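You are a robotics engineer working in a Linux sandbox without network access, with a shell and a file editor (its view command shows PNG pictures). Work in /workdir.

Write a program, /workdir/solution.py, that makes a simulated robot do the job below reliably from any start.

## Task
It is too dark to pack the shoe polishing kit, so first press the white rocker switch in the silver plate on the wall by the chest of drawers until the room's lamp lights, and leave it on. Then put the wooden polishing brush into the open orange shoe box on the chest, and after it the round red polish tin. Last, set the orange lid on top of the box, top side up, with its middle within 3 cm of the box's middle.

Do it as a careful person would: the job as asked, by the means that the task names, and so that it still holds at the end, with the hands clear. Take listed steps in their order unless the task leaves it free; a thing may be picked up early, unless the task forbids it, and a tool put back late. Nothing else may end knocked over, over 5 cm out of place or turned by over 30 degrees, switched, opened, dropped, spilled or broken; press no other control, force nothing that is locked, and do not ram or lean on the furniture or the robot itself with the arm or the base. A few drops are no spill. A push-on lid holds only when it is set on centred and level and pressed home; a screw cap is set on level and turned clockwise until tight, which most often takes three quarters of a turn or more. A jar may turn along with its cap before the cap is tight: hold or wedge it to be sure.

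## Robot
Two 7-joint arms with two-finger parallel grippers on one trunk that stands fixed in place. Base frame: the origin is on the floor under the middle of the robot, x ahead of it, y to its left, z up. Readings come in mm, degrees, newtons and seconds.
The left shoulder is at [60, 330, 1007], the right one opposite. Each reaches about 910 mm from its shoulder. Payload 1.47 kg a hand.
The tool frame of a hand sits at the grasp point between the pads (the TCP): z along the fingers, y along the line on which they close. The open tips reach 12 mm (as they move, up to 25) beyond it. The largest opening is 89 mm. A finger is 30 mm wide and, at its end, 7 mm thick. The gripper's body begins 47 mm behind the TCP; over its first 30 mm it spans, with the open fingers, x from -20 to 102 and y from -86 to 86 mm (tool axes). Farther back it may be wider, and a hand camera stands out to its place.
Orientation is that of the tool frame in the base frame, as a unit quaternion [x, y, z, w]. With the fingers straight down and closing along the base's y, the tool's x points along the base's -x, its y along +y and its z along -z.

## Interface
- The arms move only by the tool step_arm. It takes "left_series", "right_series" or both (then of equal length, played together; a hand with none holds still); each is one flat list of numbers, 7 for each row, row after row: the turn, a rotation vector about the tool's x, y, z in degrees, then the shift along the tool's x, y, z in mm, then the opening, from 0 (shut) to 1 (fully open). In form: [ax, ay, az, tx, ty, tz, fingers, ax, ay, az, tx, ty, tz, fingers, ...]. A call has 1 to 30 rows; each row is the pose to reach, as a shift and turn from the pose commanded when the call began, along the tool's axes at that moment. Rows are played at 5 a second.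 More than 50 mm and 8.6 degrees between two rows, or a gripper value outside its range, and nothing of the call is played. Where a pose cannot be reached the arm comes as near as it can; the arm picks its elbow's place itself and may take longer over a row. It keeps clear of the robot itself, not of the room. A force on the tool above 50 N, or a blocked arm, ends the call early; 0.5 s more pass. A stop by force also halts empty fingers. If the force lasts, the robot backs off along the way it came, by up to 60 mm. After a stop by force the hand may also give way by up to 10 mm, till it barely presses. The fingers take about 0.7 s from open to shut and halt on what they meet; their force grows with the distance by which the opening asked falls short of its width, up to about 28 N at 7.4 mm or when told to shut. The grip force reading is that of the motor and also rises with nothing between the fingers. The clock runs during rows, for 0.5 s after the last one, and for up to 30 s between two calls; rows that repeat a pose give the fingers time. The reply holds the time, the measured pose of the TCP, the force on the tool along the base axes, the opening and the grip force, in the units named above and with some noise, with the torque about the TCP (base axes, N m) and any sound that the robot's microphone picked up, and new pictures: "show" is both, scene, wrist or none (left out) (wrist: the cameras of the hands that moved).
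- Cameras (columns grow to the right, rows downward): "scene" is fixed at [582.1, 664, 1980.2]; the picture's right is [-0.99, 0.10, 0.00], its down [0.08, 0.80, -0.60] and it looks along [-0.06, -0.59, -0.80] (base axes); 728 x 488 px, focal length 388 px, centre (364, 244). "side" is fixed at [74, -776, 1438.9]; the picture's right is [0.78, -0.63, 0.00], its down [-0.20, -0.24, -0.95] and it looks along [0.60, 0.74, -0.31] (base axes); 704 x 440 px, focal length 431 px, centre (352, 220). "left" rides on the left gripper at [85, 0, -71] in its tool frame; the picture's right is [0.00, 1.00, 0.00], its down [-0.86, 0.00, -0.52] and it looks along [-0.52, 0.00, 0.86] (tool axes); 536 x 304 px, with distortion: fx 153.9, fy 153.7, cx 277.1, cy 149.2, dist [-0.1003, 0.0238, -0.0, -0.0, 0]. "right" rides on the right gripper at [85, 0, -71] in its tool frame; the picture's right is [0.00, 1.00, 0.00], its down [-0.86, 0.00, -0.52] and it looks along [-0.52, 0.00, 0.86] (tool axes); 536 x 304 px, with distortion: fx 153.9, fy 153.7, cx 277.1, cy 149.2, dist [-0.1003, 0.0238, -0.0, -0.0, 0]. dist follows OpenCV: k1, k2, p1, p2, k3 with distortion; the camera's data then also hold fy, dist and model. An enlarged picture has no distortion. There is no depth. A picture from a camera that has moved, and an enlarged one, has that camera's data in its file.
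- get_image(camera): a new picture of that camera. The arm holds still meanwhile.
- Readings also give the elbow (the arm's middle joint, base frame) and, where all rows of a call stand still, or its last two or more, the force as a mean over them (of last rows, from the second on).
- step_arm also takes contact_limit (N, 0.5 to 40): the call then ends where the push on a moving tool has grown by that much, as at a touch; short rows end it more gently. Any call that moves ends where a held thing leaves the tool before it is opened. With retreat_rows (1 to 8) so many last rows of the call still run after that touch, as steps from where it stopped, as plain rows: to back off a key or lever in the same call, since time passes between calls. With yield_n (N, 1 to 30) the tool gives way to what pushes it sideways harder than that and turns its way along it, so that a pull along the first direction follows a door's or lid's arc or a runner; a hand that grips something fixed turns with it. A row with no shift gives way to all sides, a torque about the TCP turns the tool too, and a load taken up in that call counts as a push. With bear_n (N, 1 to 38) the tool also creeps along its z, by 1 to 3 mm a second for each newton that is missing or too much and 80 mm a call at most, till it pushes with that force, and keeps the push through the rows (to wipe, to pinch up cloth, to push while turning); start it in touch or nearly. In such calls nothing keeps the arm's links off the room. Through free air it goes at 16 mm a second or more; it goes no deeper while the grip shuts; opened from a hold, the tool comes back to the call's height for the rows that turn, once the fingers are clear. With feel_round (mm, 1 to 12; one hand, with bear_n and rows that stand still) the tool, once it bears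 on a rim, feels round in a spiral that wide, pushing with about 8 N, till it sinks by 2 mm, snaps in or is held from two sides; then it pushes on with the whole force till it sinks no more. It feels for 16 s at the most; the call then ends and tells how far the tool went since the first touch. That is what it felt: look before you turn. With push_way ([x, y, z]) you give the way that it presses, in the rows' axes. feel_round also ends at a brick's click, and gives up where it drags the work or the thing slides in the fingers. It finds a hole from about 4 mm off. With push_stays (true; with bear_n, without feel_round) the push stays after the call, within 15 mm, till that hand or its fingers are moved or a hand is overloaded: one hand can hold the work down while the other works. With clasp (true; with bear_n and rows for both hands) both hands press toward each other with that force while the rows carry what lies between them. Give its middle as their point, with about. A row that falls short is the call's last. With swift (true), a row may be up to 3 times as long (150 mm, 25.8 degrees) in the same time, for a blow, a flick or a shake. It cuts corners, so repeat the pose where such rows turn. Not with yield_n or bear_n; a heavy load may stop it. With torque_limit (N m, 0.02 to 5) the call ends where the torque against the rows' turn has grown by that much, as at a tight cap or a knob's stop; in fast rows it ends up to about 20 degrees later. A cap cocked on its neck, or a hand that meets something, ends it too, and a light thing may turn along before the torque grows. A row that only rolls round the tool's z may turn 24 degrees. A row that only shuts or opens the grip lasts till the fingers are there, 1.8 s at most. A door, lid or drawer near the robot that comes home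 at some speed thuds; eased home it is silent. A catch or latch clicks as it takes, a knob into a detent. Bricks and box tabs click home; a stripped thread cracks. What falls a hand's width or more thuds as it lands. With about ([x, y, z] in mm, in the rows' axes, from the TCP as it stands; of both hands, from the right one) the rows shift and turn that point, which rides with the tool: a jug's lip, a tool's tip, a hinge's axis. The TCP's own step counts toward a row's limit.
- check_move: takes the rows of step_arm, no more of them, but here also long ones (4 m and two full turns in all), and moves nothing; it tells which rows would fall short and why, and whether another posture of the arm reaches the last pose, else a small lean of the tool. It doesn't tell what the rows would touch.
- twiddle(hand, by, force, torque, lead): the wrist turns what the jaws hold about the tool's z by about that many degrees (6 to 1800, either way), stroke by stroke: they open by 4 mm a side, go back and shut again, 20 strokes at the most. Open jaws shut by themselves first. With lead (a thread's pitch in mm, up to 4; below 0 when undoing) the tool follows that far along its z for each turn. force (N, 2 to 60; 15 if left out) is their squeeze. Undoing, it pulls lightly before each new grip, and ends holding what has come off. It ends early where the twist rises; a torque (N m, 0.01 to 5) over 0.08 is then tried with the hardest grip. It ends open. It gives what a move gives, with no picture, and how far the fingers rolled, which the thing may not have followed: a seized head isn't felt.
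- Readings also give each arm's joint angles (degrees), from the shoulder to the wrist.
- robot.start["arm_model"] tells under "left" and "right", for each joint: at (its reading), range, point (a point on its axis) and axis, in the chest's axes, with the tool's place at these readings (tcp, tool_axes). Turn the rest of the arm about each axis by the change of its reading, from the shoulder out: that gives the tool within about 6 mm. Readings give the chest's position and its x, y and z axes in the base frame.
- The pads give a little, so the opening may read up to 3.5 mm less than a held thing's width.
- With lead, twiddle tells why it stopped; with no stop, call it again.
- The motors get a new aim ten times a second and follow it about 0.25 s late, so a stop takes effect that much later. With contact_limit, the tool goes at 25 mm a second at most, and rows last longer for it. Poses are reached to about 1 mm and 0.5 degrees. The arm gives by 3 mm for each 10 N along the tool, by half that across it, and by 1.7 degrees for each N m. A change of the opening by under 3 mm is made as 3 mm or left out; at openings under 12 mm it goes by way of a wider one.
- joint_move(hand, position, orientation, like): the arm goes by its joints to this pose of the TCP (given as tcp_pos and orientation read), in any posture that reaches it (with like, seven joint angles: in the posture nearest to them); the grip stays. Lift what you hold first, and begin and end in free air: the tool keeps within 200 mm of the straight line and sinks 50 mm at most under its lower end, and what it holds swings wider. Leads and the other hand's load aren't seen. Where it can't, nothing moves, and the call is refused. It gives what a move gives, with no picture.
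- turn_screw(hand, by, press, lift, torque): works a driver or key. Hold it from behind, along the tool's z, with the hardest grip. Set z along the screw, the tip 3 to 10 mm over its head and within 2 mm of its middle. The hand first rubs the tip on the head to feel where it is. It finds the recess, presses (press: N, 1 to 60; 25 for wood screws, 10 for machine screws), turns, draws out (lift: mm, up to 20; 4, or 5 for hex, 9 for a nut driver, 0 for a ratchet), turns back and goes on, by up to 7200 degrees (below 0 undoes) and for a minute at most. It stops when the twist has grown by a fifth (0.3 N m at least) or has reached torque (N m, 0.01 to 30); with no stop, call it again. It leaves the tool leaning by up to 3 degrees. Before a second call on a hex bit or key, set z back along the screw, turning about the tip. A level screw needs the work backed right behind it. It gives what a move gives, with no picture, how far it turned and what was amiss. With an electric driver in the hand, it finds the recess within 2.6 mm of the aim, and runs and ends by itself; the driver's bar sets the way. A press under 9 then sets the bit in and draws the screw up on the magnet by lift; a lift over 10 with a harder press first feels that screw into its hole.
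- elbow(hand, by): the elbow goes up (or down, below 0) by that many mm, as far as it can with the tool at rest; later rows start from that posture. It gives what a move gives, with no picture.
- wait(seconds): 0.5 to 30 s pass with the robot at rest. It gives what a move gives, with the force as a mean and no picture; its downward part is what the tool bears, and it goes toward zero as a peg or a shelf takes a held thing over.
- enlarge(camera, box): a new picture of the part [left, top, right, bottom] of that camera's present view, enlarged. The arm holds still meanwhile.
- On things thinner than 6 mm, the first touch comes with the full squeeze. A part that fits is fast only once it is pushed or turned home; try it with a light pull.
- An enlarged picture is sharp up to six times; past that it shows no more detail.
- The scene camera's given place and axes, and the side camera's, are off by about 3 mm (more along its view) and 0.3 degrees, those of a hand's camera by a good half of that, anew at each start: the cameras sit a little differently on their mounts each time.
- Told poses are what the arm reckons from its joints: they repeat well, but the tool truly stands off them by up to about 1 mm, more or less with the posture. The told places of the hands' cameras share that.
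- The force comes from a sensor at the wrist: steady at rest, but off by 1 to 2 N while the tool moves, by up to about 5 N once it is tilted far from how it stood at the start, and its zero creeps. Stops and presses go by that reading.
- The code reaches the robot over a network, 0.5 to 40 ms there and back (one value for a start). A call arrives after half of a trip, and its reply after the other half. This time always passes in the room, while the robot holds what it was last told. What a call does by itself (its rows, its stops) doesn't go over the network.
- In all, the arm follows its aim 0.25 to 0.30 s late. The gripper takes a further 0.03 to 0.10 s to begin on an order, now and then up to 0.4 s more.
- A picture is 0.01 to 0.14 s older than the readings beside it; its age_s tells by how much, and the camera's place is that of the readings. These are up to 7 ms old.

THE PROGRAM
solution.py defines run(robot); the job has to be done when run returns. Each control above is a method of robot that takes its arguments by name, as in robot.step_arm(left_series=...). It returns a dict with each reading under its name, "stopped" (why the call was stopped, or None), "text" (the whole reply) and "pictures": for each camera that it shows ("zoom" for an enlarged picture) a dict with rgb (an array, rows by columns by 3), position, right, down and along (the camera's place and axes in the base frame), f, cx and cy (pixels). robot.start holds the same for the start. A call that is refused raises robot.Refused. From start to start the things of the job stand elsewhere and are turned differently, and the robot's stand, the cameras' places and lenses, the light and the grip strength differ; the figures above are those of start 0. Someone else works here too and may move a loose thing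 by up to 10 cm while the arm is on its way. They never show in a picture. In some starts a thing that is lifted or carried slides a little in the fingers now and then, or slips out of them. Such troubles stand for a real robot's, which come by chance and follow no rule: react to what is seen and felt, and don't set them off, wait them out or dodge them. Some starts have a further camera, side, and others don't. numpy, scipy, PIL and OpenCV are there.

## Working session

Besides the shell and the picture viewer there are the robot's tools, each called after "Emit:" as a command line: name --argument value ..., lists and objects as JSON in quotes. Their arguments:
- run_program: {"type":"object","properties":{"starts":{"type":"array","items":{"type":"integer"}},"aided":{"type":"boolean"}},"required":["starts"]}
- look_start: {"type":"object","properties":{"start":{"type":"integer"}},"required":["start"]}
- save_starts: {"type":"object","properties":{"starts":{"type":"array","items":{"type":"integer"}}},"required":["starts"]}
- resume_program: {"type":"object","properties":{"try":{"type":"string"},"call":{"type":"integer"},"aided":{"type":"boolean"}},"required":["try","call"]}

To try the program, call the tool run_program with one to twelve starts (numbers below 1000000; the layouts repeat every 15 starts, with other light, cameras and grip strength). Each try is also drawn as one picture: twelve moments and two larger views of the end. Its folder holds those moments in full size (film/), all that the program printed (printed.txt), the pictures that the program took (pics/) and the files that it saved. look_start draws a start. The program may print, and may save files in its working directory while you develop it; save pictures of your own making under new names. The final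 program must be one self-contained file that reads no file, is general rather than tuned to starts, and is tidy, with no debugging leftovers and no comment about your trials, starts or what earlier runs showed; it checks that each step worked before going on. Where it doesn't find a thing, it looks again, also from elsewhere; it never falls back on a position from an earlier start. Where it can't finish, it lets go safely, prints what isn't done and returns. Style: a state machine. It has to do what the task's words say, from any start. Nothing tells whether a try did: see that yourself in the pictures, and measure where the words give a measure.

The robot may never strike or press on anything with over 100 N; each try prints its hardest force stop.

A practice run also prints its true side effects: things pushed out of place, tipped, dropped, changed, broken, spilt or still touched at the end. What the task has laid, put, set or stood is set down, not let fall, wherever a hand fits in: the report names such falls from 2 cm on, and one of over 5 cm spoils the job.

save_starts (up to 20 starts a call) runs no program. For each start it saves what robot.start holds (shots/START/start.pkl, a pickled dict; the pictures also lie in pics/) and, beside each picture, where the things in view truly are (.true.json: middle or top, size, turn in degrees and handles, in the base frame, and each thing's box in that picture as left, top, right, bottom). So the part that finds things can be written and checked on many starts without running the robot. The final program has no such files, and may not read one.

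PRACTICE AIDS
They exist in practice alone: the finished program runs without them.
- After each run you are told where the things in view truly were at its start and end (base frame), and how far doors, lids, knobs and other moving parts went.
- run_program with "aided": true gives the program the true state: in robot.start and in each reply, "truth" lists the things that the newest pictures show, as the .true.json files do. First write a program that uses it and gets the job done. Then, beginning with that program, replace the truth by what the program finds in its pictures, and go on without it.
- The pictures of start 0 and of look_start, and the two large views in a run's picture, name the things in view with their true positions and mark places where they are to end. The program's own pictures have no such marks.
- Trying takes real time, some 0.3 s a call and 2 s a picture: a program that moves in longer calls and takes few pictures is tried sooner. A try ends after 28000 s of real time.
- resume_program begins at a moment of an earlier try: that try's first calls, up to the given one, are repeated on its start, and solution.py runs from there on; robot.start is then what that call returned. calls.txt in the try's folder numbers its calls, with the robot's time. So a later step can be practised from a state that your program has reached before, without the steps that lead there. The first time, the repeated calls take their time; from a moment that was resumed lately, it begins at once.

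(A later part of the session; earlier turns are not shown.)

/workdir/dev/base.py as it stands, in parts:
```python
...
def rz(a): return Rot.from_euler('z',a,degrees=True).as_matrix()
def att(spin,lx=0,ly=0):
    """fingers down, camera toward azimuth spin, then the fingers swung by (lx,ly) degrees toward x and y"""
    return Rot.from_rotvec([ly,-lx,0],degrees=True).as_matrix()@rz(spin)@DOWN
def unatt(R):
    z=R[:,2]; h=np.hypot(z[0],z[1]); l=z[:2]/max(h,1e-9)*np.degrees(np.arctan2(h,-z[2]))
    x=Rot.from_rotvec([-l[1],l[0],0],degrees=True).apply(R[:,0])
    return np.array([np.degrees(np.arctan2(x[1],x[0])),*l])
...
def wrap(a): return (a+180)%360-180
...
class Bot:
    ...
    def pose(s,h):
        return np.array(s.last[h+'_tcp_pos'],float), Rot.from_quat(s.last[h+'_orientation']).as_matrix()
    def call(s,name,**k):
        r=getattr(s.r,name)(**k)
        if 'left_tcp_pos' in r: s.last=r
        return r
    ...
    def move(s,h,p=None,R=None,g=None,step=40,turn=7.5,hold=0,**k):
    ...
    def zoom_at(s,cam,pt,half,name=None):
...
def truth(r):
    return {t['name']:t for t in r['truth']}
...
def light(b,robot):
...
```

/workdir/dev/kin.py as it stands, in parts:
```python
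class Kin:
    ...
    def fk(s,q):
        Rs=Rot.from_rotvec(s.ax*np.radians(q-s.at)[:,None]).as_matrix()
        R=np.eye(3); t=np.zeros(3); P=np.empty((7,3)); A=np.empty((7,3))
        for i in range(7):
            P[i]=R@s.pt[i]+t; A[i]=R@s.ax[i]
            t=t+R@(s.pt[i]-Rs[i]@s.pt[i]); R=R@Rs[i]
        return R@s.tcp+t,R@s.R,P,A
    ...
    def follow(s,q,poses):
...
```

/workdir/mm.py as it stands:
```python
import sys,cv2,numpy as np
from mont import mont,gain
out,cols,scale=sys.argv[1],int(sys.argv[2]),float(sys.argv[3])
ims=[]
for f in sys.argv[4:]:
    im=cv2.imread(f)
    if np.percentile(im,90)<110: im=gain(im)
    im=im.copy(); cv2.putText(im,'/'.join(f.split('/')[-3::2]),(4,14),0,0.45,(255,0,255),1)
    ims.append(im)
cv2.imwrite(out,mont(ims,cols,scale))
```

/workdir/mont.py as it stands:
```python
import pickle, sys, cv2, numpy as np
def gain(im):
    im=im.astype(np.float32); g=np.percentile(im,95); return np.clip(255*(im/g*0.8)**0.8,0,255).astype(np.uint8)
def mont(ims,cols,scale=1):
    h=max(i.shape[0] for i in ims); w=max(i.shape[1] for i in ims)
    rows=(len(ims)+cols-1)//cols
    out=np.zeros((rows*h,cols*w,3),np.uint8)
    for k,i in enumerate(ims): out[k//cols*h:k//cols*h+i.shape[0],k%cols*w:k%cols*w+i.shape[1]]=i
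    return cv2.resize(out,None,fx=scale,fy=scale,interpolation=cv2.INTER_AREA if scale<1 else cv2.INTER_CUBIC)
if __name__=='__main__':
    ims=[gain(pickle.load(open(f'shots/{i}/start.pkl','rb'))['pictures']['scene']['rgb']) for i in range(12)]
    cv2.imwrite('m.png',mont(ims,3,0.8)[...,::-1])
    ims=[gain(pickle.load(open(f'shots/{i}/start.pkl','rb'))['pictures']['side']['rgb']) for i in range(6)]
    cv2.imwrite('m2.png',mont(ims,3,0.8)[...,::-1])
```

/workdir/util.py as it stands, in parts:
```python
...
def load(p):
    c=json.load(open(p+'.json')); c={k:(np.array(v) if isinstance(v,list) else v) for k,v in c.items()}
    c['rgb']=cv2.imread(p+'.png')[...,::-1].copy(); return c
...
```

View /workdir/m.png

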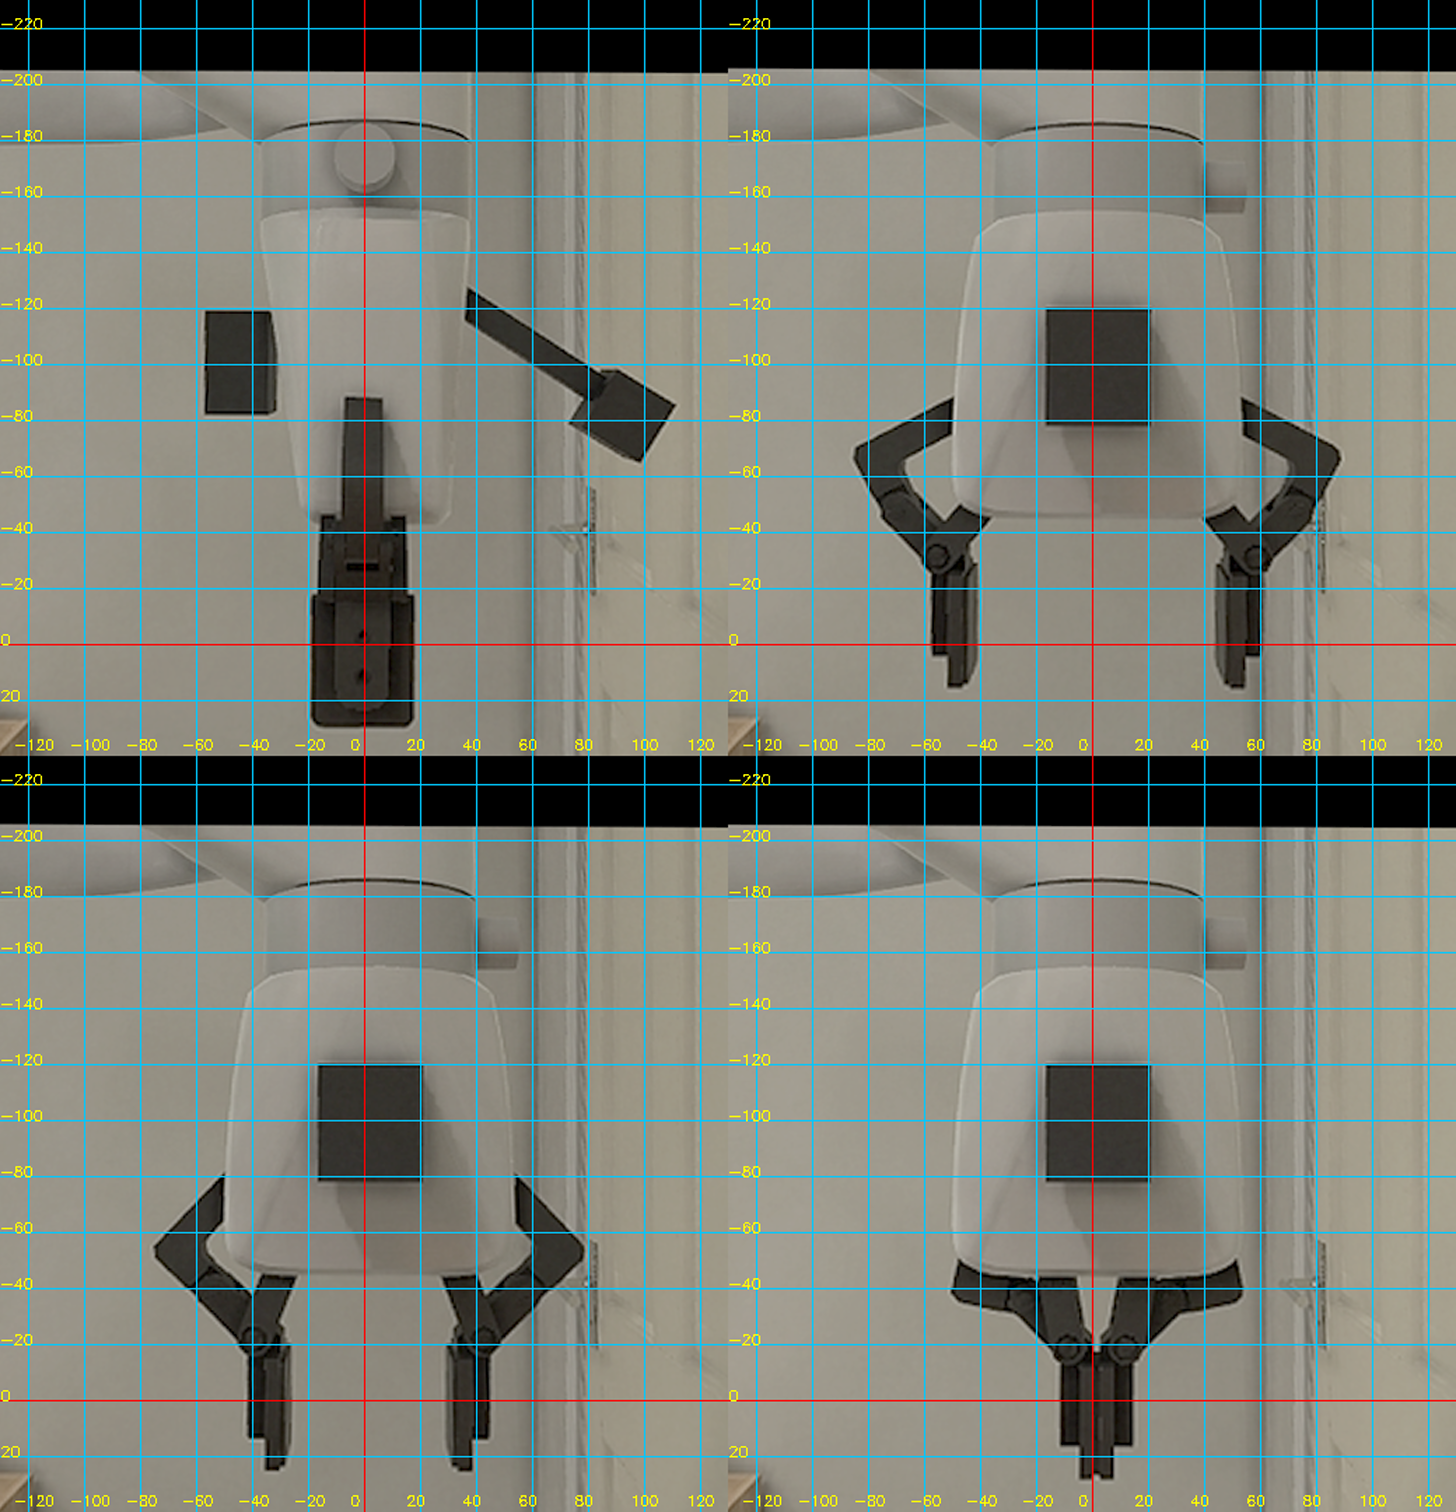

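```bash
cd /workdir; cat > dev/t1.py <<'E'
exec(open('dev/base.py').read()); exec(open('dev/kin.py').read())
import json,glob
def T(i):
    th={}
    for f in glob.glob(f'shots/{i}/pics/*.true.json'):
        for t in json.load(open(f))['things']: th[t['name']]=t
    return th
s=pickle.load(open('shots/13/start.pkl','rb'))
k=Kin(s,'left'); q0=np.array([0,-20,0,80,0,100,0.])
for i in [1,3,8,10,12,13]:
    t=T(i); lid=np.array(t['box lid']['centre']); box=np.array(t['shoe box']['centre']); wall=t['light switch rocker']['centre'][0]+10
    for off in [-50,0]:
        R=att(0,0,-90); rel=np.array([off,160,0.])
        poses=[(np.array([450,450,1150.]),att(0)),(lid+rel+[0,60,100],att(0,0,-45)),(lid+rel+[0,60,0],R),(lid+rel,R),(lid+rel+[0,0,130],R)]
        c=np.array([min(box[0],wall-215),box[1],1000.])
        for d in [0,15,30,45,60,75,90]:
            poses.append((c+rz(d)@rel,rz(d)@R))
        print(i,off)
        for (q,e),n in list(zip(k.follow(q0,poses),[0,0,0,'pinch',0,90,75,60,45,30,15,'0'])):
            if n: 
                P=k.fk(q)[2]; print('   ',n,q.round().astype(int),round(e),P[3].round(),P[5].round())
E
python3 dev/t1.py
```

```text
1 -50
    pinch [-35  52 -17  88  58 126 -65] 0 [ 266.  491. 1149.] [430. 727. 947.]
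    90 [ -9   3  -8 142  77 100 -56] 0 [ 124.  347. 1297.] [ 374.  423. 1063.]
    75 [ -8 -18  -7 163  90  88 -56] 0 [  21.  330. 1302.] [ 272.  385. 1063.]
    60 [  5 -48   0 178 116  66 -50] 45 [-121.  345. 1243.] [ 189.  318. 1081.]
    45 [ 31 -63  22 178 172  34 -66] 72 [-154.  436. 1184.] [ 120.  232. 1103.]
    30 [  7 -95  99 165 171   8  19] 52 [-235.  313.  973.] [ 54. 114. 976.]
    15 [ -9 -89  96 143 165 -14  19] 0 [-221.  233. 1008.] [ 43.   4. 975.]
    0 [-28 -83  98 119 164 -36  17] 0 [-175.  149. 1034.] [  60. -107.  978.]
1 0
    pinch [-36  57 -12  78  62 125 -57] 0 [ 274.  500. 1124.] [471. 727. 942.]
    90 [-12  10  -3 132  79  99 -54] 0 [ 161.  353. 1286.] [ 422.  423. 1061.]
    75 [-12  -7  -3 154  90  89 -56] 0 [  74.  335. 1304.] [ 321.  398. 1063.]
    60 [ -8 -31   2 173 110  76 -55] 0 [ -43.  314. 1286.] [ 225.  346. 1062.]
    45 [ 21 -57   9 178 151  43 -60] 69 [-147.  401. 1209.] [ 160.  269. 1100.]
    30 [  8 -99 105 173 172  16  24] 76 [-232.  320.  950.] [ 80. 159. 969.]
    15 [ -4 -90  99 153 161  -9  27] 0 [-229.  258.  999.] [ 57.  56. 965.]
    0 [-21 -81  99 131 158 -32  25] 0 [-193.  178. 1044.] [ 60. -53. 968.]
3 -50
    pinch [-74  89  68  58   7 108 -19] 0 [187. 599. 991.] [476. 777. 903.]
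    90 [-85  70  83 120  24  60 -19] 0 [ 134.  602. 1101.] [ 459.  493. 1024.]
    75 [-101   71   91  144   33   37  -25] 0 [  58.  611. 1104.] [ 361.  448. 1033.]
    60 [-107   84   99  163   45    5  -35] 0 [  25.  623. 1046.] [ 280.  382. 1043.]
    45 [-88 115  98 175  31 -48 -35] 0 [122. 596. 890.] [ 214.  295. 1044.]
    30 [-46 115  94 172  -2 -92 -25] 18 [284. 485. 886.] [ 169.  187. 1033.]
    15 [ -6 115  97 164 -42 -92 -55] 313 [332. 307. 889.] [  82.  111. 1037.]
    0 [ 20 115 107 148 -80 -92 -70] 424 [298. 189. 897.] [  32.   33. 1066.]
3 0
    pinch [-54  98  79  23   0 120 -13] 4 [271. 534. 956.] [520. 774. 897.]
    90 [-78  83  86 109  10  59  -8] 0 [ 174.  603. 1041.] [ 506.  493. 1010.]
    75 [-94  83  89 135  13  35 -11] 0 [  94.  623. 1044.] [ 404.  460. 1014.]
    60 [-103   87   92  156   17    8  -14] 0 [  44.  627. 1024.] [ 314.  401. 1018.]
    45 [-98  98  93 172  16 -30 -16] 0 [ 72. 625. 971.] [ 242.  322. 1022.]
    30 [-65 106  91 174   3 -80 -17] 0 [227. 562. 925.] [ 192.  226. 1022.]
    15 [-24 115  97 167 -23 -92 -41] 223 [327. 389. 889.] [ 130.  140. 1039.]
    0 [ 10 115  96 156 -81 -92 -72] 427 [315. 232. 888.] [  36.   70. 1028.]
8 -50
    pinch [-41  59 -15  74  58 131 -60] 0 [ 262.  522. 1113.] [434. 777. 944.]
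    90 [-15  14  -9 127  73 106 -54] 0 [ 177.  369. 1278.] [ 427.  487. 1061.]
    75 [-14  -3 -10 149  82  95 -56] 0 [  92.  347. 1303.] [ 327.  449. 1063.]
    60 [-12 -25  -6 169  99  80 -55] 0 [ -17.  319. 1294.] [ 238.  386. 1062.]
    45 [ 10 -53   4 178 137  51 -56] 57 [-138.  363. 1227.] [ 179.  299. 1091.]
    30 [ 10 -61  50 178 172  33 -58] 117 [-185.  332. 1177.] [ 124.  208. 1064.]
    15 [-11 -93  95 155 172   1  14] 23 [-217.  223.  988.] [ 97.  66. 982.]
    0 [-27 -88  95 132 169 -21  14] 0 [-176.  149. 1014.] [115. -44. 982.]
8 0
    pinch [-40  66 -13  61  65 131 -51] 0 [ 273.  526. 1078.] [475. 777. 937.]
    90 [-14  21  -8 117  76 106 -50] 0 [ 210.  374. 1261.] [ 474.  487. 1059.]
    75 [-13   5 -10 139  84  95 -55] 0 [ 133.  356. 1294.] [ 374.  462. 1062.]
    60 [-12 -14  -8 160  97  83 -57] 0 [  39.  333. 1304.] [ 282.  411. 1064.]
    45 [ -5 -38   2 177 124  65 -56] 0 [ -78.  316. 1270.] [ 205.  338. 1063.]
    30 [ 15 -54  18 178 172  40 -71] 37 [-143.  368. 1221.] [ 162.  256. 1088.]
    15 [ -9 -96  99 164 170   8  21] 95 [-220.  235.  970.] [111. 117. 973.]
    0 [-22 -88  97 143 164 -16  21] 0 [-193.  173. 1013.] [115.   9. 973.]
10 -50
    pinch [-59  98  75  20   2 129 -16] 0 [252. 552. 955.] [463. 827. 899.]
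    90 [ 27 101  91   0  43 174  32] 621 [293. 152. 952.] [628.  69. 887.]
    75 [ 118 -113  172    0  172  -92  108] 990 [172. 553. 845.] [345. 852. 782.]
    60 [  64 -113  172    0  172  -92   83] 910 [-57. 550. 845.] [-201.  864.  782.]
    45 [-172 -113  172    0  172  -92 -172] 784 [308. 302. 845.] [648. 244. 782.]
    30 [-172 -113  172    0  172  -92 -172] 822 [308. 302. 845.] [648. 244. 782.]
    15 [-172 -113  172    0  172  -92 -168] 857 [308. 302. 845.] [648. 244. 782.]
    0 [-172 -113  172    0  172  -92 -102] 789 [308. 302. 845.] [648. 244. 782.]
10 0
    pinch [-65  96  76  36   0 118 -14] 80 [228. 573. 966.] [483. 805. 903.]
    90 [-90  90  89 116   0  63  -1] 0 [ 115.  622. 1005.] [ 455.  537. 1001.]
    75 [-107   90   89  140    0   42   -1] 0 [  23.  625. 1005.] [ 352.  503. 1001.]
    60 [-122   90   89  162   -1   20   -1] 0 [ -50.  607. 1005.] [ 262.  444. 1001.]
    45 [-127   90   88  178   -1   -9   -1] 36 [ -77.  594. 1004.] [ 201.  379. 1001.]
    30 [-92  89  85 178  -4 -67   0] 117 [ 101.  625. 1006.] [203. 289. 996.]
    15 [-22 115  81 178 -50 -92 -64] 320 [323. 378. 876.] [  63.  180. 1006.]
    0 [  11  115   80  165 -105  -92  -82] 444 [308. 231. 875.] [ -9. 124. 982.]
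12 -50
    pinch [-34  50 -19  91  56 126 -68] 0 [ 263.  489. 1155.] [418. 727. 948.]
    90 [ -8   8  -9 135  77 101 -55] 0 [ 150.  351. 1290.] [ 403.  437. 1062.]
    75 [ -7 -11  -9 157  89  89 -56] 0 [  55.  337. 1305.] [ 303.  399. 1063.]
    60 [ -1 -35  -1 176 112  72 -54] 0 [ -65.  327. 1277.] [ 212.  335. 1062.]
    45 [ 24 -54  14 178 161  43 -65] 46 [-133.  401. 1222.] [ 156.  251. 1090.]
    30 [  1 -99 101 167 172  17  21] 116 [-229.  286.  953.] [ 84. 129. 973.]
    15 [-12 -91  97 146 163  -7  23] 0 [-216.  218.  996.] [ 73.  20. 970.]
    0 [-30 -83  98 122 160 -31  21] 0 [-167.  140. 1034.] [ 90. -91. 972.]
12 0
    pinch [-36  55 -13  82  61 125 -60] 0 [ 272.  498. 1133.] [459. 727. 944.]
    90 [-11  15  -4 125  79 101 -52] 0 [ 185.  359. 1276.] [ 450.  437. 1060.]
    75 [-11  -2  -5 147  89  90 -56] 0 [ 102.  343. 1301.] [ 350.  412. 1063.]
    60 [ -8 -22  -1 167 107  78 -57] 0 [  -1.  323. 1298.] [ 257.  362. 1064.]
    45 [  8 -46  11 178 143  55 -58] 22 [-114.  343. 1248.] [ 186.  286. 1075.]
    30 [  8 -62  55 177 172  33 -55] 121 [-188.  321. 1171.] [ 123.  202. 1060.]
    15 [ -8 -92  95 155 172  -1  14] 20 [-222.  235.  992.] [ 85.  64. 982.]
    0 [-23 -87  95 133 169 -25  13] 0 [-189.  167. 1017.] [ 90. -44. 983.]
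13 -50
    pinch [-41  62 -13  69  61 131 -56] 0 [ 265.  525. 1099.] [453. 777. 941.]
    90 [-18   9  -8 134  70 106 -56] 0 [ 149.  366. 1289.] [ 389.  487. 1063.]
    75 [-18 -10  -9 156  79  96 -57] 0 [  57.  338. 1305.] [ 287.  449. 1063.]
    60 [-17 -38  -5 178  95  82 -51] 0 [ -72.  294. 1271.] [ 193.  383. 1059.]
    45 [146 -38 152 156 172 -92  60] 563 [ 228.  471. 1208.] [149. 534. 872.]
    30 [ 172 -113  172  178  172  -92  -69] 497 [306. 372. 845.] [-39. 336. 896.]
    15 [ 172 -113  172  178  172  -92  -72] 506 [306. 372. 845.] [-39. 336. 896.]
    0 [-21 -83  98 134 159 -28  24] 322 [-194.  177. 1036.] [ 74. -39. 969.]
13 0
    pinch [-37 104  69   0  14 142 -13] 109 [312. 460. 916.] [538. 722. 857.]
    90 [ 42 106  92   0  60 170  46] 702 [235. 102. 929.] [531. -60. 833.]
    75 [ 128 -113  172    0  172  -92  113] 991 [207. 531. 845.] [427. 797. 782.]
    60 [-151 -113   73  143   89  -92  -96] 867 [325. 238. 906.] [ 294.  550. 1065.]
    45 [-126 -113  118  178  104  -92  -98] 419 [252. 148. 870.] [123. 461. 964.]
    30 [ -65 -113   91  178    2  -92 -156] 136 [ -7.  64. 892.] [ 207.  309. 1024.]
    15 [   1 -113   72  178  -66  -29 -129] 96 [-216.  283.  907.] [  84.  194. 1065.]
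    0 [  10  -68   73  169  -60   28 -138] 0 [-211.  326. 1131.] [  74.  137. 1051.]
```

```bash
cd /workdir; cat > dev/e3.py <<'E'
def show(b,names=('box lid','shoe box')):
    r=b.call('get_image',camera='scene'); T=truth(r)
    for n in names:
        if n in T: print('   ',n,{k:v for k,v in T[n].items() if k in('centre','yaw','tilt','foot_top_z')})
    return T
def run(robot):
    b=Bot(robot)
    T=light(b,robot)
    b.move('right',[400,-330,1200],att(0))
    lid=np.array(T['box lid']['centre']); box=np.array(T['shoe box']['centre'])
    b.move('left',[400,400,1250],att(0))
    gam=25
    R=rz(gam)@att(0,0,-90); z=R[:,2]
    tip=lid+[-60,159.5-17,0]
    p=tip-z*24
    b.move('left',p-z*60+[0,0,150],rz(gam)@att(0,0,-60))
    b.move('left',p-z*60,R,g=.75)
    b.call('get_image',camera='left')
    b.move('left',p,R,step=15)
    r=b.call('wait',seconds=.6); print(r['left_force'],r['left_ft_torque'])
    b.move('left',g=0,hold=1); show(b)
    b.move('left',p+[0,0,20],R,step=10)
    r=b.call('wait',seconds=.6); print(r['left_force'],r['left_ft_torque']); show(b)
    b.move('left',p+[0,0,140],R,step=25)
    b.call('get_image',camera='left')
    q=p-lid+box+[0,0,76+18]
    b.move('left',q+[0,0,7],R,step=25); show(b)
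    b.move('left',q+[0,0,-25],R,step=4,contact_limit=2.5); show(b)
    b.move('left',g=.7,hold=1); show(b)
    p,R=b.pose('left')
    b.move('left',p-z*60,R)
    b.move('left',p-z*60+[50,0,150],att(0,0,-30),g=1); show(b)
E
cat dev/base.py dev/e3.py > solution.py
```

```text
(no output)
```

Emit:
run_program --starts '[4]' --aided true

```text
start 4: the program ran to its end; ended at 47 s after 31 calls; force stops 0; side effects: none; picture: runs/006_start4/film.png
truly, at the start (base frame, mm): light switch rocker middle [786.0, -280.0, 1243.0], turned to -7.0 degrees (shut -7.0, open 7.0); black polishing brush middle [531.0, -73.0, 878.0], turned 12.0 degrees; shoe box middle [536.0, 80.0, 918.0], turned -180.0 degrees; sealed shoe polish tin middle [697.0, -156.0, 871.0], turned 85.0 degrees; box lid middle [536.0, 370.0, 878.0], turned 90.0 degrees
truly, at the end (base frame, mm): light switch rocker middle [786.0, -280.0, 1243.0], turned to 7.0 degrees (shut -7.0, open 7.0); black polishing brush middle [531.0, -73.0, 878.0], turned 12.0 degrees; shoe box middle [536.0, 80.0, 918.0], turned -180.0 degrees; sealed shoe polish tin middle [697.0, -156.0, 871.0], turned 85.0 degrees; box lid middle [535.0, 80.0, 994.0], turned 89.0 degrees; top chest drawer middle [514.0, 150.0, 733.0], slid to 0.0 (shut 0.0, open 313.0)
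truly, parts that move: light switch rocker turns from -7 (shut) to 7 (open) degrees: -7 at the start, -7 to 7 on the way, 7 at the end; top chest drawer slides from 0 (shut) to 313 (open) mm: 0 at the start, 0 to 0 on the way, 0 at the end
4  93  70 124 -64] t 28.2  
left -> [465.9 534.3 878. ] err [-0.9 -0.6 -0.5] 0.3 F [-0.5, 0.6, -0.3] w 66.9 q [-38  46 -24 103  72 119 -65] t 29.6  
[-0.4, 0.6, -0.3] [-0.14, 0.05, -0.09]
left -> [464.9 533.7 877.4] err [0.  0.2 0.4] 0.2 F [-0.4, 1.1, 1.2] w 35.5 q [-38  46 -24 103  72 119 -65] t 32.0  
    box lid {'centre': [536.0, 370.0, 878.0], 'yaw': 90.0, 'tilt': 0, 'foot_top_z': [860.0, 896.0]}
    shoe box {'centre': [536.0, 80.0, 918.0], 'yaw': -180.0, 'tilt': 0, 'foot_top_z': [860.0, 976.0]}
left -> [465.9 534.3 898. ] err [ 0.7 -0.5 -1. ] 0.3 F [-0.2, 0.4, -1.1] w 35.5 q [-37  43 -24 103  72 120 -63] t 33.2  
[-0.4, 0.6, -0.8] [-0.04, 0.08, -0.08]
    box lid {'centre': [536.0, 370.0, 898.0], 'yaw': 90.0, 'tilt': 0, 'foot_top_z': [879.0, 916.0]}
    shoe box {'centre': [536.0, 80.0, 918.0], 'yaw': -180.0, 'tilt': 0, 'foot_top_z': [860.0, 976.0]}
left -> [ 465.9  534.3 1018. ] err [ 0.9 -0.2  0.5] 0.3 F [-0.5, 0.5, -1.1] w 35.5 q [-37  28 -25 106  73 122 -50] t 35.9  
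left -> [ 465.9  244.3 1019. ] err [-0.7  0.3  0.2] 0.3 F [-0.3, 0.4, -1.0] w 35.5 q [-14  -7 -10 150  90  88 -53] t 38.9  
    box lid {'centre': [536.0, 81.0, 1020.0], 'yaw': 90.0, 'tilt': 0, 'foot_top_z': [1001.0, 1038.0]}
    shoe box {'centre': [536.0, 80.0, 918.0], 'yaw': -180.0, 'tilt': 0, 'foot_top_z': [860.0, 976.0]}
left -> [465.9 244.3 987. ] err [0.  0.  6.2] 0.5 F [-0.2, 1.0, 0.3] w 35.5 q [-14  -2 -10 149  90  90 -57] t 41.3 stopped in row 9 (left hand): the force on the tool changed by as much as was asked; the c 
    box lid {'centre': [535.0, 80.0, 994.0], 'yaw': 89.0, 'tilt': 0, 'foot_top_z': [975.0, 1014.0]}
    shoe box {'centre': [536.0, 80.0, 918.0], 'yaw': -180.0, 'tilt': 0, 'foot_top_z': [860.0, 976.0]}
left -> [465.9 244.3 993.2] err [ 0.   0.  -0.1] 0.0 F [-0.3, 0.5, -0.4] w 62.4 q [-14  -2 -10 149  90  90 -57] t 42.9  
    box lid {'centre': [535.0, 80.0, 994.0], 'yaw': 89.0, 'tilt': 0, 'foot_top_z': [976.0, 1012.0]}
    shoe box {'centre': [536.0, 80.0, 918.0], 'yaw': -180.0, 'tilt': 0, 'foot_top_z': [860.0, 976.0]}
left -> [440.5 298.7 993.1] err [ 0.1 -0.2  0.2] 0.1 F [-0.4, 0.6, -0.3] w 62.4 q [-20  -1 -16 148  80  96 -57] t 43.8  
left -> [ 490.5  298.7 1143.1] err [-0.4 -0.4  0.1] 0.4 F [-0.3, 0.4, -0.4] w 89.0 q [-14  -7   2  99  29  94 -12] t 46.8  
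    box lid {'centre': [535.0, 80.0, 994.0], 'yaw': 89.0, 'tilt': 0, 'foot_top_z': [976.0, 1012.0]}
    shoe box {'centre': [536.0, 80.0, 918.0], 'yaw': -180.0, 'tilt': 0, 'foot_top_z': [860.0, 976.0]}
```

```bash
cd /workdir; cat >> dev/base.py <<'E'
def show(b,names=('box lid','shoe box')):
    r=b.call('get_image',camera='scene'); T=truth(r)
    for n in names:
        if n in T: print('   ',n,*[v for k,v in T[n].items() if k in('centre','yaw','tilt','foot_top_z')])
    return T
def rep(b,r):
    for h in ('left','right'):
        p,R=b.pose(h); print('  ',h,p,unatt(R),'F',r[h+'_force'],np.round(r[h+'_joint angles']).astype(int))
    print('  ',r['time_s'],r['stopped'],r.get('heard',''),[k for k in r if not k.startswith(('left_','right_','chest','left j','right j')) and k not in ('stopped','text','truth','pictures','time_s')])
def carry(b,mid,shift,turn,n,hold=0,**k):
    rows={}
    for h in ('left','right'):
        p,R=b.pose(h); rr=[]
        for i in list(range(1,n+1))+[n]*hold: rr+=list(R.T@np.array([0,0,turn*i/n]))+list(R.T@(np.array(shift)*i/n))+[b.grip[h]]
        rows[h+'_series']=[float(x) for x in rr]
    p,R=b.pose('right')
    r=b.call('step_arm',**rows,about=[float(x) for x in R.T@(mid-p)],**k); rep(b,r); return r
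E
cat > dev/e4.py <<'E'
def run(robot):
    b=Bot(robot)
    T=show(b)
    c=np.array(T['box lid']['centre']); yaw=T['box lid']['yaw']
    u=rz(yaw)[:,0]
    for h,sg in (('left',1),('right',-1)):
        R=att(yaw if sg>0 else yaw)
        b.move(h,c+sg*u*(159.5+16+15)+[0,0,100],R)
        b.move(h,c+sg*u*(159.5+16+15)+[0,0,0],R)
    for h,sg in (('left',1),('right',-1)):
        b.move(h,c+sg*u*(159.5+16+1)+[0,0,0],step=7)
    show(b)
    r=carry(b,c,[0,0,0],0,5,clasp=True,bear_n=6); print(r['text']); show(b)
    r=carry(b,c,[0,0,15],0,3,clasp=True,bear_n=6); show(b)
    r=carry(b,c,[0,0,0],-45,12,clasp=True,bear_n=6); show(b)
    r=carry(b,c,[0,0,-25],0,8,clasp=True,bear_n=6,contact_limit=3); print(r['text']); show(b)
E
cat dev/base.py dev/e4.py > solution.py
```

```text
(no output)
```

Emit:
resume_program --try "006_start4" --call 31 --aided true

```text
start 4: the program ran to its end; ended at 65 s after 16 calls; force stops 0; side effects: shoe box/cap is still touched; picture: runs/007_start4/film.png
truly, at the start (base frame, mm): light switch rocker middle [786.0, -280.0, 1243.0], turned to -7.0 degrees (shut -7.0, open 7.0); black polishing brush middle [531.0, -73.0, 878.0], turned 12.0 degrees; shoe box middle [536.0, 80.0, 918.0], turned -180.0 degrees; sealed shoe polish tin middle [697.0, -156.0, 871.0], turned 85.0 degrees; box lid middle [536.0, 370.0, 878.0], turned 90.0 degrees
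truly, at the end (base frame, mm): light switch rocker middle [786.0, -280.0, 1243.0], turned to 7.0 degrees (shut -7.0, open 7.0); black polishing brush middle [531.0, -73.0, 878.0], turned 12.0 degrees; shoe box middle [536.0, 80.0, 918.0], turned -180.0 degrees; sealed shoe polish tin middle [697.0, -156.0, 871.0], turned 85.0 degrees; box lid middle [533.0, 81.0, 994.0], turned 44.0 degrees; top chest drawer middle [514.0, 150.0, 733.0], slid to 0.0 (shut 0.0, open 313.0)
truly, parts that move: light switch rocker turns from -7 (shut) to 7 (open) degrees: -7 at the start, -7 to 7 on the way, 7 at the end; top chest drawer slides from 0 (shut) to 313 (open) mm: 0 at the start, 0 to 0 on the way, 0 at the end
.1]
left joints allow a turn about the tool's z of: [270.0, -70.0]
right joints allow a turn about the tool's z of: [240.0, -110.0]
chest position: [-0.1, -0.1, 1006.8]
chest axes: [[1.0, 0.0, 0.0], [0.0, 1.0, 0.0], [0.0, 0.0, 1.0]]
    box lid [535.0, 80.0, 994.0] 89.0 0 [976.0, 1012.0]
    shoe box [536.0, 80.0, 918.0] -180.0 0 [860.0, 976.0]
   left [ 538.9  254.6 1008.4] [89.4  0.2 -0. ] F [0.8, 5.8, -0.8] [ -6   2  15 108   0  70  99]
   right [ 533.   -94.4 1008.3] [89.1 -0.3  0. ] F [-0.4, -5.7, -0.1] [ 27  10   0  98   0  72 -63]
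   60.7 None  []
    box lid [536.0, 80.0, 1009.0] 89.0 0 [991.0, 1027.0]
    shoe box [536.0, 80.0, 918.0] -180.0 0 [860.0, 976.0]
   left [ 658.5  203.5 1009. ] [44.2  0.1  0.1] F [6.6, 6.5, -0.5] [ -1  29  19  72 -10  80  61]
   right [ 407.1  -39.3 1007.7] [44.  -0.4  0.1] F [-6.5, -6.2, -0.1] [ 33  -4   6 115   1  70  -5]
   63.7 None  []
    box lid [533.0, 82.0, 1009.0] 44.0 0 [990.0, 1027.0]
    shoe box [536.0, 80.0, 918.0] -180.0 0 [860.0, 976.0]
   left [659.  202.4 993.5] [44.   0.  -0.1] F [0.2, 0.1, -0.2] [-1 29 19 74 -9 78 61]
   right [407.2 -39.6 993. ] [43.9 -0.3  0.1] F [0.1, 0.0, -0.2] [ 33  -4   6 117   1  67  -5]
   65.5 stopped in row 7 (right hand): the force on the tool changed by as much as was asked; the commanded pose now lies on the row's line, as far along as the tool got  ['stopped in row 7 (right hand)']
time_s: 65.5
left_tcp_pos: [659.0, 202.4, 993.5]
left_orientation: [0.927, 0.375, 0.0, 0.001]
left_force: [0.2, 0.1, -0.2]
left_ft_torque: [0.04, -0.01, -0.02]
left_grip_width: 89.0
left_finger_force: 0.0
left_joint angles: [-1.2, 29.4, 18.8, 74.3, -9.3, 77.7, 61.4]
left_elbow: [247.0, 317.2, 1238.1]
right_tcp_pos: [407.2, -39.6, 993.0]
right_orientation: [0.927, 0.374, -0.002, -0.002]
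right_force: [0.1, 0.0, -0.2]
right_ft_torque: [-0.06, 0.05, -0.02]
right_grip_width: 89.0
right_finger_force: 0.1
right_joint angles: [33.3, -4.1, 6.3, 117.2, 0.8, 67.0, -4.8]
right_elbow: [83.1, -308.1, 1303.0]
left joints allow a turn about the tool's z of: [250.0, -120.0]
right joints allow a turn about the tool's z of: [180.0, -170.0]
chest position: [-0.1, -0.1, 1006.8]
chest axes: [[1.0, 0.0, 0.0], [0.0, 1.0, 0.0], [0.0, 0.0, 1.0]]
stopped in row 7 (right hand): the force on the tool changed by as much as was asked; the commanded pose now lies on the row's line, as far along as the tool got
    box lid [533.0, 81.0, 994.0] 44.0 0 [976.0, 1012.0]
    shoe box [536.0, 80.0, 918.0] -180.0 0 [860.0, 976.0]
```

```bash
cd /workdir; sed -n 1,60p runs/007_start4/printed.txt | cut -c1-200 | head -16; cat > dev/e5.py <<'E'
def run(robot):
    b=Bot(robot)
    T=show(b)
    c=np.array(T['box lid']['centre']); yaw=T['box lid']['yaw']; box=np.array(T['shoe box']['centre'])
    u=rz(yaw)[:,0]
    for h,sg in (('left',1),('right',-1)):
        b.move(h,c+sg*u*(159.5+16+15))
    for h,sg in (('left',1),('right',-1)):
        b.move(h,c+sg*u*(159.5+16+15)+[0,0,70])
    yaw+=90; u=rz(yaw)[:,0]
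    for h,sg in (('left',1),('right',-1)):
        R=att(yaw)
        b.move(h,c+sg*u*(99.5+16+15)+[0,0,70],R)
        b.move(h,c+sg*u*(99.5+16+15)+[0,0,0],R)
    for h,sg in (('left',1),('right',-1)):
        b.move(h,c+sg*u*(99.5+16+1)+[0,0,0],step=7)
    r=carry(b,c,[0,0,0],0,5,clasp=True,bear_n=6); show(b)
    r=carry(b,c,[0,0,12],0,3,clasp=True,bear_n=6); show(b)
    r=carry(b,c,[0,0,0],90-yaw,12,clasp=True,bear_n=6); T=show(b)
    d=box-np.array(T['box lid']['centre']); d[2]=0
    r=carry(b,c,d+[0,0,-6],-wrap(2*T['box lid']['yaw'])/2,3,clasp=True,bear_n=6); T=show(b)
    b.call('get_image',camera='left');b.call('get_image',camera='right')
    b.zoom_at('left',box+[155,95,50],50);b.zoom_at('left',box+[-155,95,50],50)
    r=carry(b,c,[0,0,-45],0,15,clasp=True,bear_n=6,contact_limit=3); show(b)
    b.call('get_image',camera='left')
E
cat dev/base.py dev/e5.py > solution.py; tail -1 runs/007_start4/calls.txt
```

```text
    box lid [535.0, 80.0, 994.0] 89.0 0 [976.0, 1012.0]
    shoe box [536.0, 80.0, 918.0] -180.0 0 [860.0, 976.0]
left -> [ 538.3  270.5 1094. ] err [ 0.6 -0.3  0.2] 0.3 F [0.1, -0.5, 0.1] w 89.0 q [-7  1 15 95  0 84 96] t 50.6  
left -> [538.3 270.5 994. ] err [-0.8 -0.1  0.4] 0.3 F [0.1, -0.3, 0.2] w 89.0 q [ -7   1  14 111   0  68  96] t 51.7  
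right -> [ 531.7 -110.5 1094. ] err [-0.3 -0.   0.7] 0.3 F [0.2, 0.5, 0.7] w 89.0 q [ 26   9  -2  86   0  86 -64] t 54.7  
right -> [ 531.7 -110.5  994. ] err [ 0.  -0.1 -0.1] 0.2 F [-0.1, 0.1, 0.5] w 89.0 q [ 26   9  -1 102   0  70 -64] t 55.8  
left -> [538.1 256.5 994. ] err [ 0.4  0.1 -0.8] 0.0 F [0.0, -0.1, 0.1] w 89.0 q [ -6   2  15 111   0  68  98] t 57.0  
right -> [531.9 -96.5 994. ] err [ 0.1  0.1 -0.3] 0.0 F [0.4, 0.3, 0.4] w 89.0 q [ 27  10   0 100   0  70 -63] t 58.0  
    box lid [535.0, 80.0, 994.0] 89.0 0 [976.0, 1012.0]
    shoe box [536.0, 80.0, 918.0] -180.0 0 [860.0, 976.0]
   left [538.7 254.6 993.3] [89.4  0.2 -0.1] F [0.5, 7.2, 0.1] [ -6   2  15 110   0  68  99]
   right [532.9 -94.6 993.5] [89.2 -0.3  0. ] F [-0.7, -6.5, 1.0] [ 27  10   0 100   0  70 -63]
   59.5 None  []
time_s: 59.5
left_tcp_pos: [538.7, 254.6, 993.3]
left_orientation: [0.711, 0.703, 0.001, 0.002]
47 65.5 s get_image
```

Emit:
resume_program --try "007_start4" --call 47 --aided true

```text
start 4: the program ran to its end; ended at 90 s after 28 calls; force stops 0; side effects: shoe box/cap is still touched; picture: runs/008_start4/film.png
truly, at the start (base frame, mm): light switch rocker middle [786.0, -280.0, 1243.0], turned to -7.0 degrees (shut -7.0, open 7.0); black polishing brush middle [531.0, -73.0, 878.0], turned 12.0 degrees; shoe box middle [536.0, 80.0, 918.0], turned -180.0 degrees; sealed shoe polish tin middle [697.0, -156.0, 871.0], turned 85.0 degrees; box lid middle [536.0, 370.0, 878.0], turned 90.0 degrees
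truly, at the end (base frame, mm): light switch rocker middle [786.0, -280.0, 1243.0], turned to 7.0 degrees (shut -7.0, open 7.0); black polishing brush middle [531.0, -73.0, 878.0], turned 12.0 degrees; shoe box middle [536.0, 80.0, 918.0], turned -180.0 degrees; sealed shoe polish tin middle [697.0, -156.0, 871.0], turned 85.0 degrees; box lid middle [536.0, 80.0, 963.0], turned 0.0 degrees; top chest drawer middle [514.0, 150.0, 733.0], slid to 0.0 (shut 0.0, open 313.0); second chest drawer middle [514.0, 150.0, 555.0], slid to 0.0 (shut 0.0, open 313.0)
truly, parts that move: light switch rocker turns from -7 (shut) to 7 (open) degrees: -7 at the start, -7 to 7 on the way, 7 at the end; top chest drawer slides from 0 (shut) to 313 (open) mm: 0 at the start, 0 to 0 on the way, 0 at the end; second chest drawer slides from 0 (shut) to 313 (open) mm: 0 at the start, 0 to 0 on the way, 0 at the end
.1] w 89.0 q [  4 -14  16 115   4  78 153] t 71.9  
left -> [442.3 174.9 994. ] err [0.3 0.1 0.7] 0.1 F [0.0, -0.3, 0.1] w 89.0 q [  4 -12  17 125   4  67 153] t 72.9  
right -> [ 623.7  -12.9 1064. ] err [0.3 0.4 0.1] 0.2 F [0.3, 0.1, 0.4] w 89.0 q [  27   48    9   30   -7  102 -103] t 76.4  
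right -> [623.7 -12.9 994. ] err [-0.3 -0.1 -0.8] 0.2 F [0.6, 0.2, 0.3] w 89.0 q [  24   38   10   59   -6   83 -102] t 77.5  
left -> [452.1 164.8 994. ] err [ 0.2 -0.   0.6] 0.0 F [0.0, -0.3, -0.1] w 89.0 q [  4 -10  18 122   3  67 154] t 78.4  
right -> [613.9  -2.8 994. ] err [ 0.5 -0.1  0. ] 0.0 F [0.3, 0.2, 0.1] w 89.0 q [  25   37   10   61   -6   82 -100] t 79.4  
   left [455.6 162.6 994.3] [133.7  -0.   -0.1] F [-5.1, 4.7, 2.1] [  4  -9  18 122   3  67 154]
   right [613.   -3.8 994.7] [133.6   0.2  -0.2] F [5.4, -4.4, -0.2] [  25   37   10   61   -6   82 -100]
   81.0 None  []
    box lid [534.0, 79.0, 994.0] 44.0 0 [976.0, 1012.0]
    shoe box [536.0, 80.0, 918.0] -180.0 0 [860.0, 976.0]
   left [ 454.9  162.7 1005.1] [133.8  -0.1   0. ] F [-3.7, 3.8, -0.5] [  4 -10  18 120   3  69 154]
   right [ 612.9   -3.1 1006.2] [133.8   0.2  -0.2] F [3.8, -4.0, 0.1] [  25   37   10   59   -6   84 -100]
   82.1 None  []
    box lid [534.0, 80.0, 1005.0] 44.0 0 [987.0, 1023.0]
    shoe box [536.0, 80.0, 918.0] -180.0 0 [860.0, 976.0]
   left [ 531.1  194.4 1005.8] [90.2 -0.3 -0. ] F [-0.7, 6.8, -0.5] [  2   3  14 107  -1  70 107]
   right [ 530.9  -34.7 1005.3] [90.2  0.2 -0.1] F [0.8, -6.8, -0.1] [ 27  16   6  91  -2  73 -57]
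   85.1 None  []
    box lid [531.0, 80.0, 1005.0] 0.0 0 [986.0, 1024.0]
    shoe box [536.0, 80.0, 918.0] -180.0 0 [860.0, 976.0]
   left [535.5 194.3 999.9] [90.2 -0.3 -0. ] F [-0.6, 6.0, -0.3] [  2   4  14 107  -1  70 107]
   right [535.1 -34.8 999.6] [90.   0.1 -0.2] F [1.0, -5.9, -0.1] [ 27  16   6  91  -2  73 -57]
   86.3 None  []
    box lid [536.0, 80.0, 999.0] 0.0 0 [980.0, 1018.0]
    shoe box [536.0, 80.0, 918.0] -180.0 0 [860.0, 976.0]
   left [535.5 194.6 964.1] [90.2 -0.2 -0. ] F [0.0, 0.1, 0.0] [  3   5  14 111  -1  64 107]
   right [534.9 -34.7 963.8] [90.   0.  -0.2] F [0.3, -0.2, 0.2] [ 27  17   6  95  -2  67 -57]
   89.5 stopped in row 14 (left hand): the force on the tool changed by as much as was asked; the commanded pose now lies on the row's line, as far along as the tool got  ['stopped in row 14 (left hand)']
    box lid [536.0, 80.0, 963.0] 0.0 0 [945.0, 981.0]
    shoe box [536.0, 80.0, 918.0] -180.0 0 [860.0, 976.0]
```

```bash
cd /workdir; ls runs/008_start4/pics | grep png; python3 mm.py m.png 3 1.1 $(ls runs/008_start4/pics/*.png | tail -9)
```

```text
060_scene.png
061_scene.png
075_scene.png
077_scene.png
079_scene.png
081_scene.png
082_left.png
083_right.png
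084_left.png
085_zoom.png
086_left.png
087_zoom.png
089_scene.png
090_left.png
```

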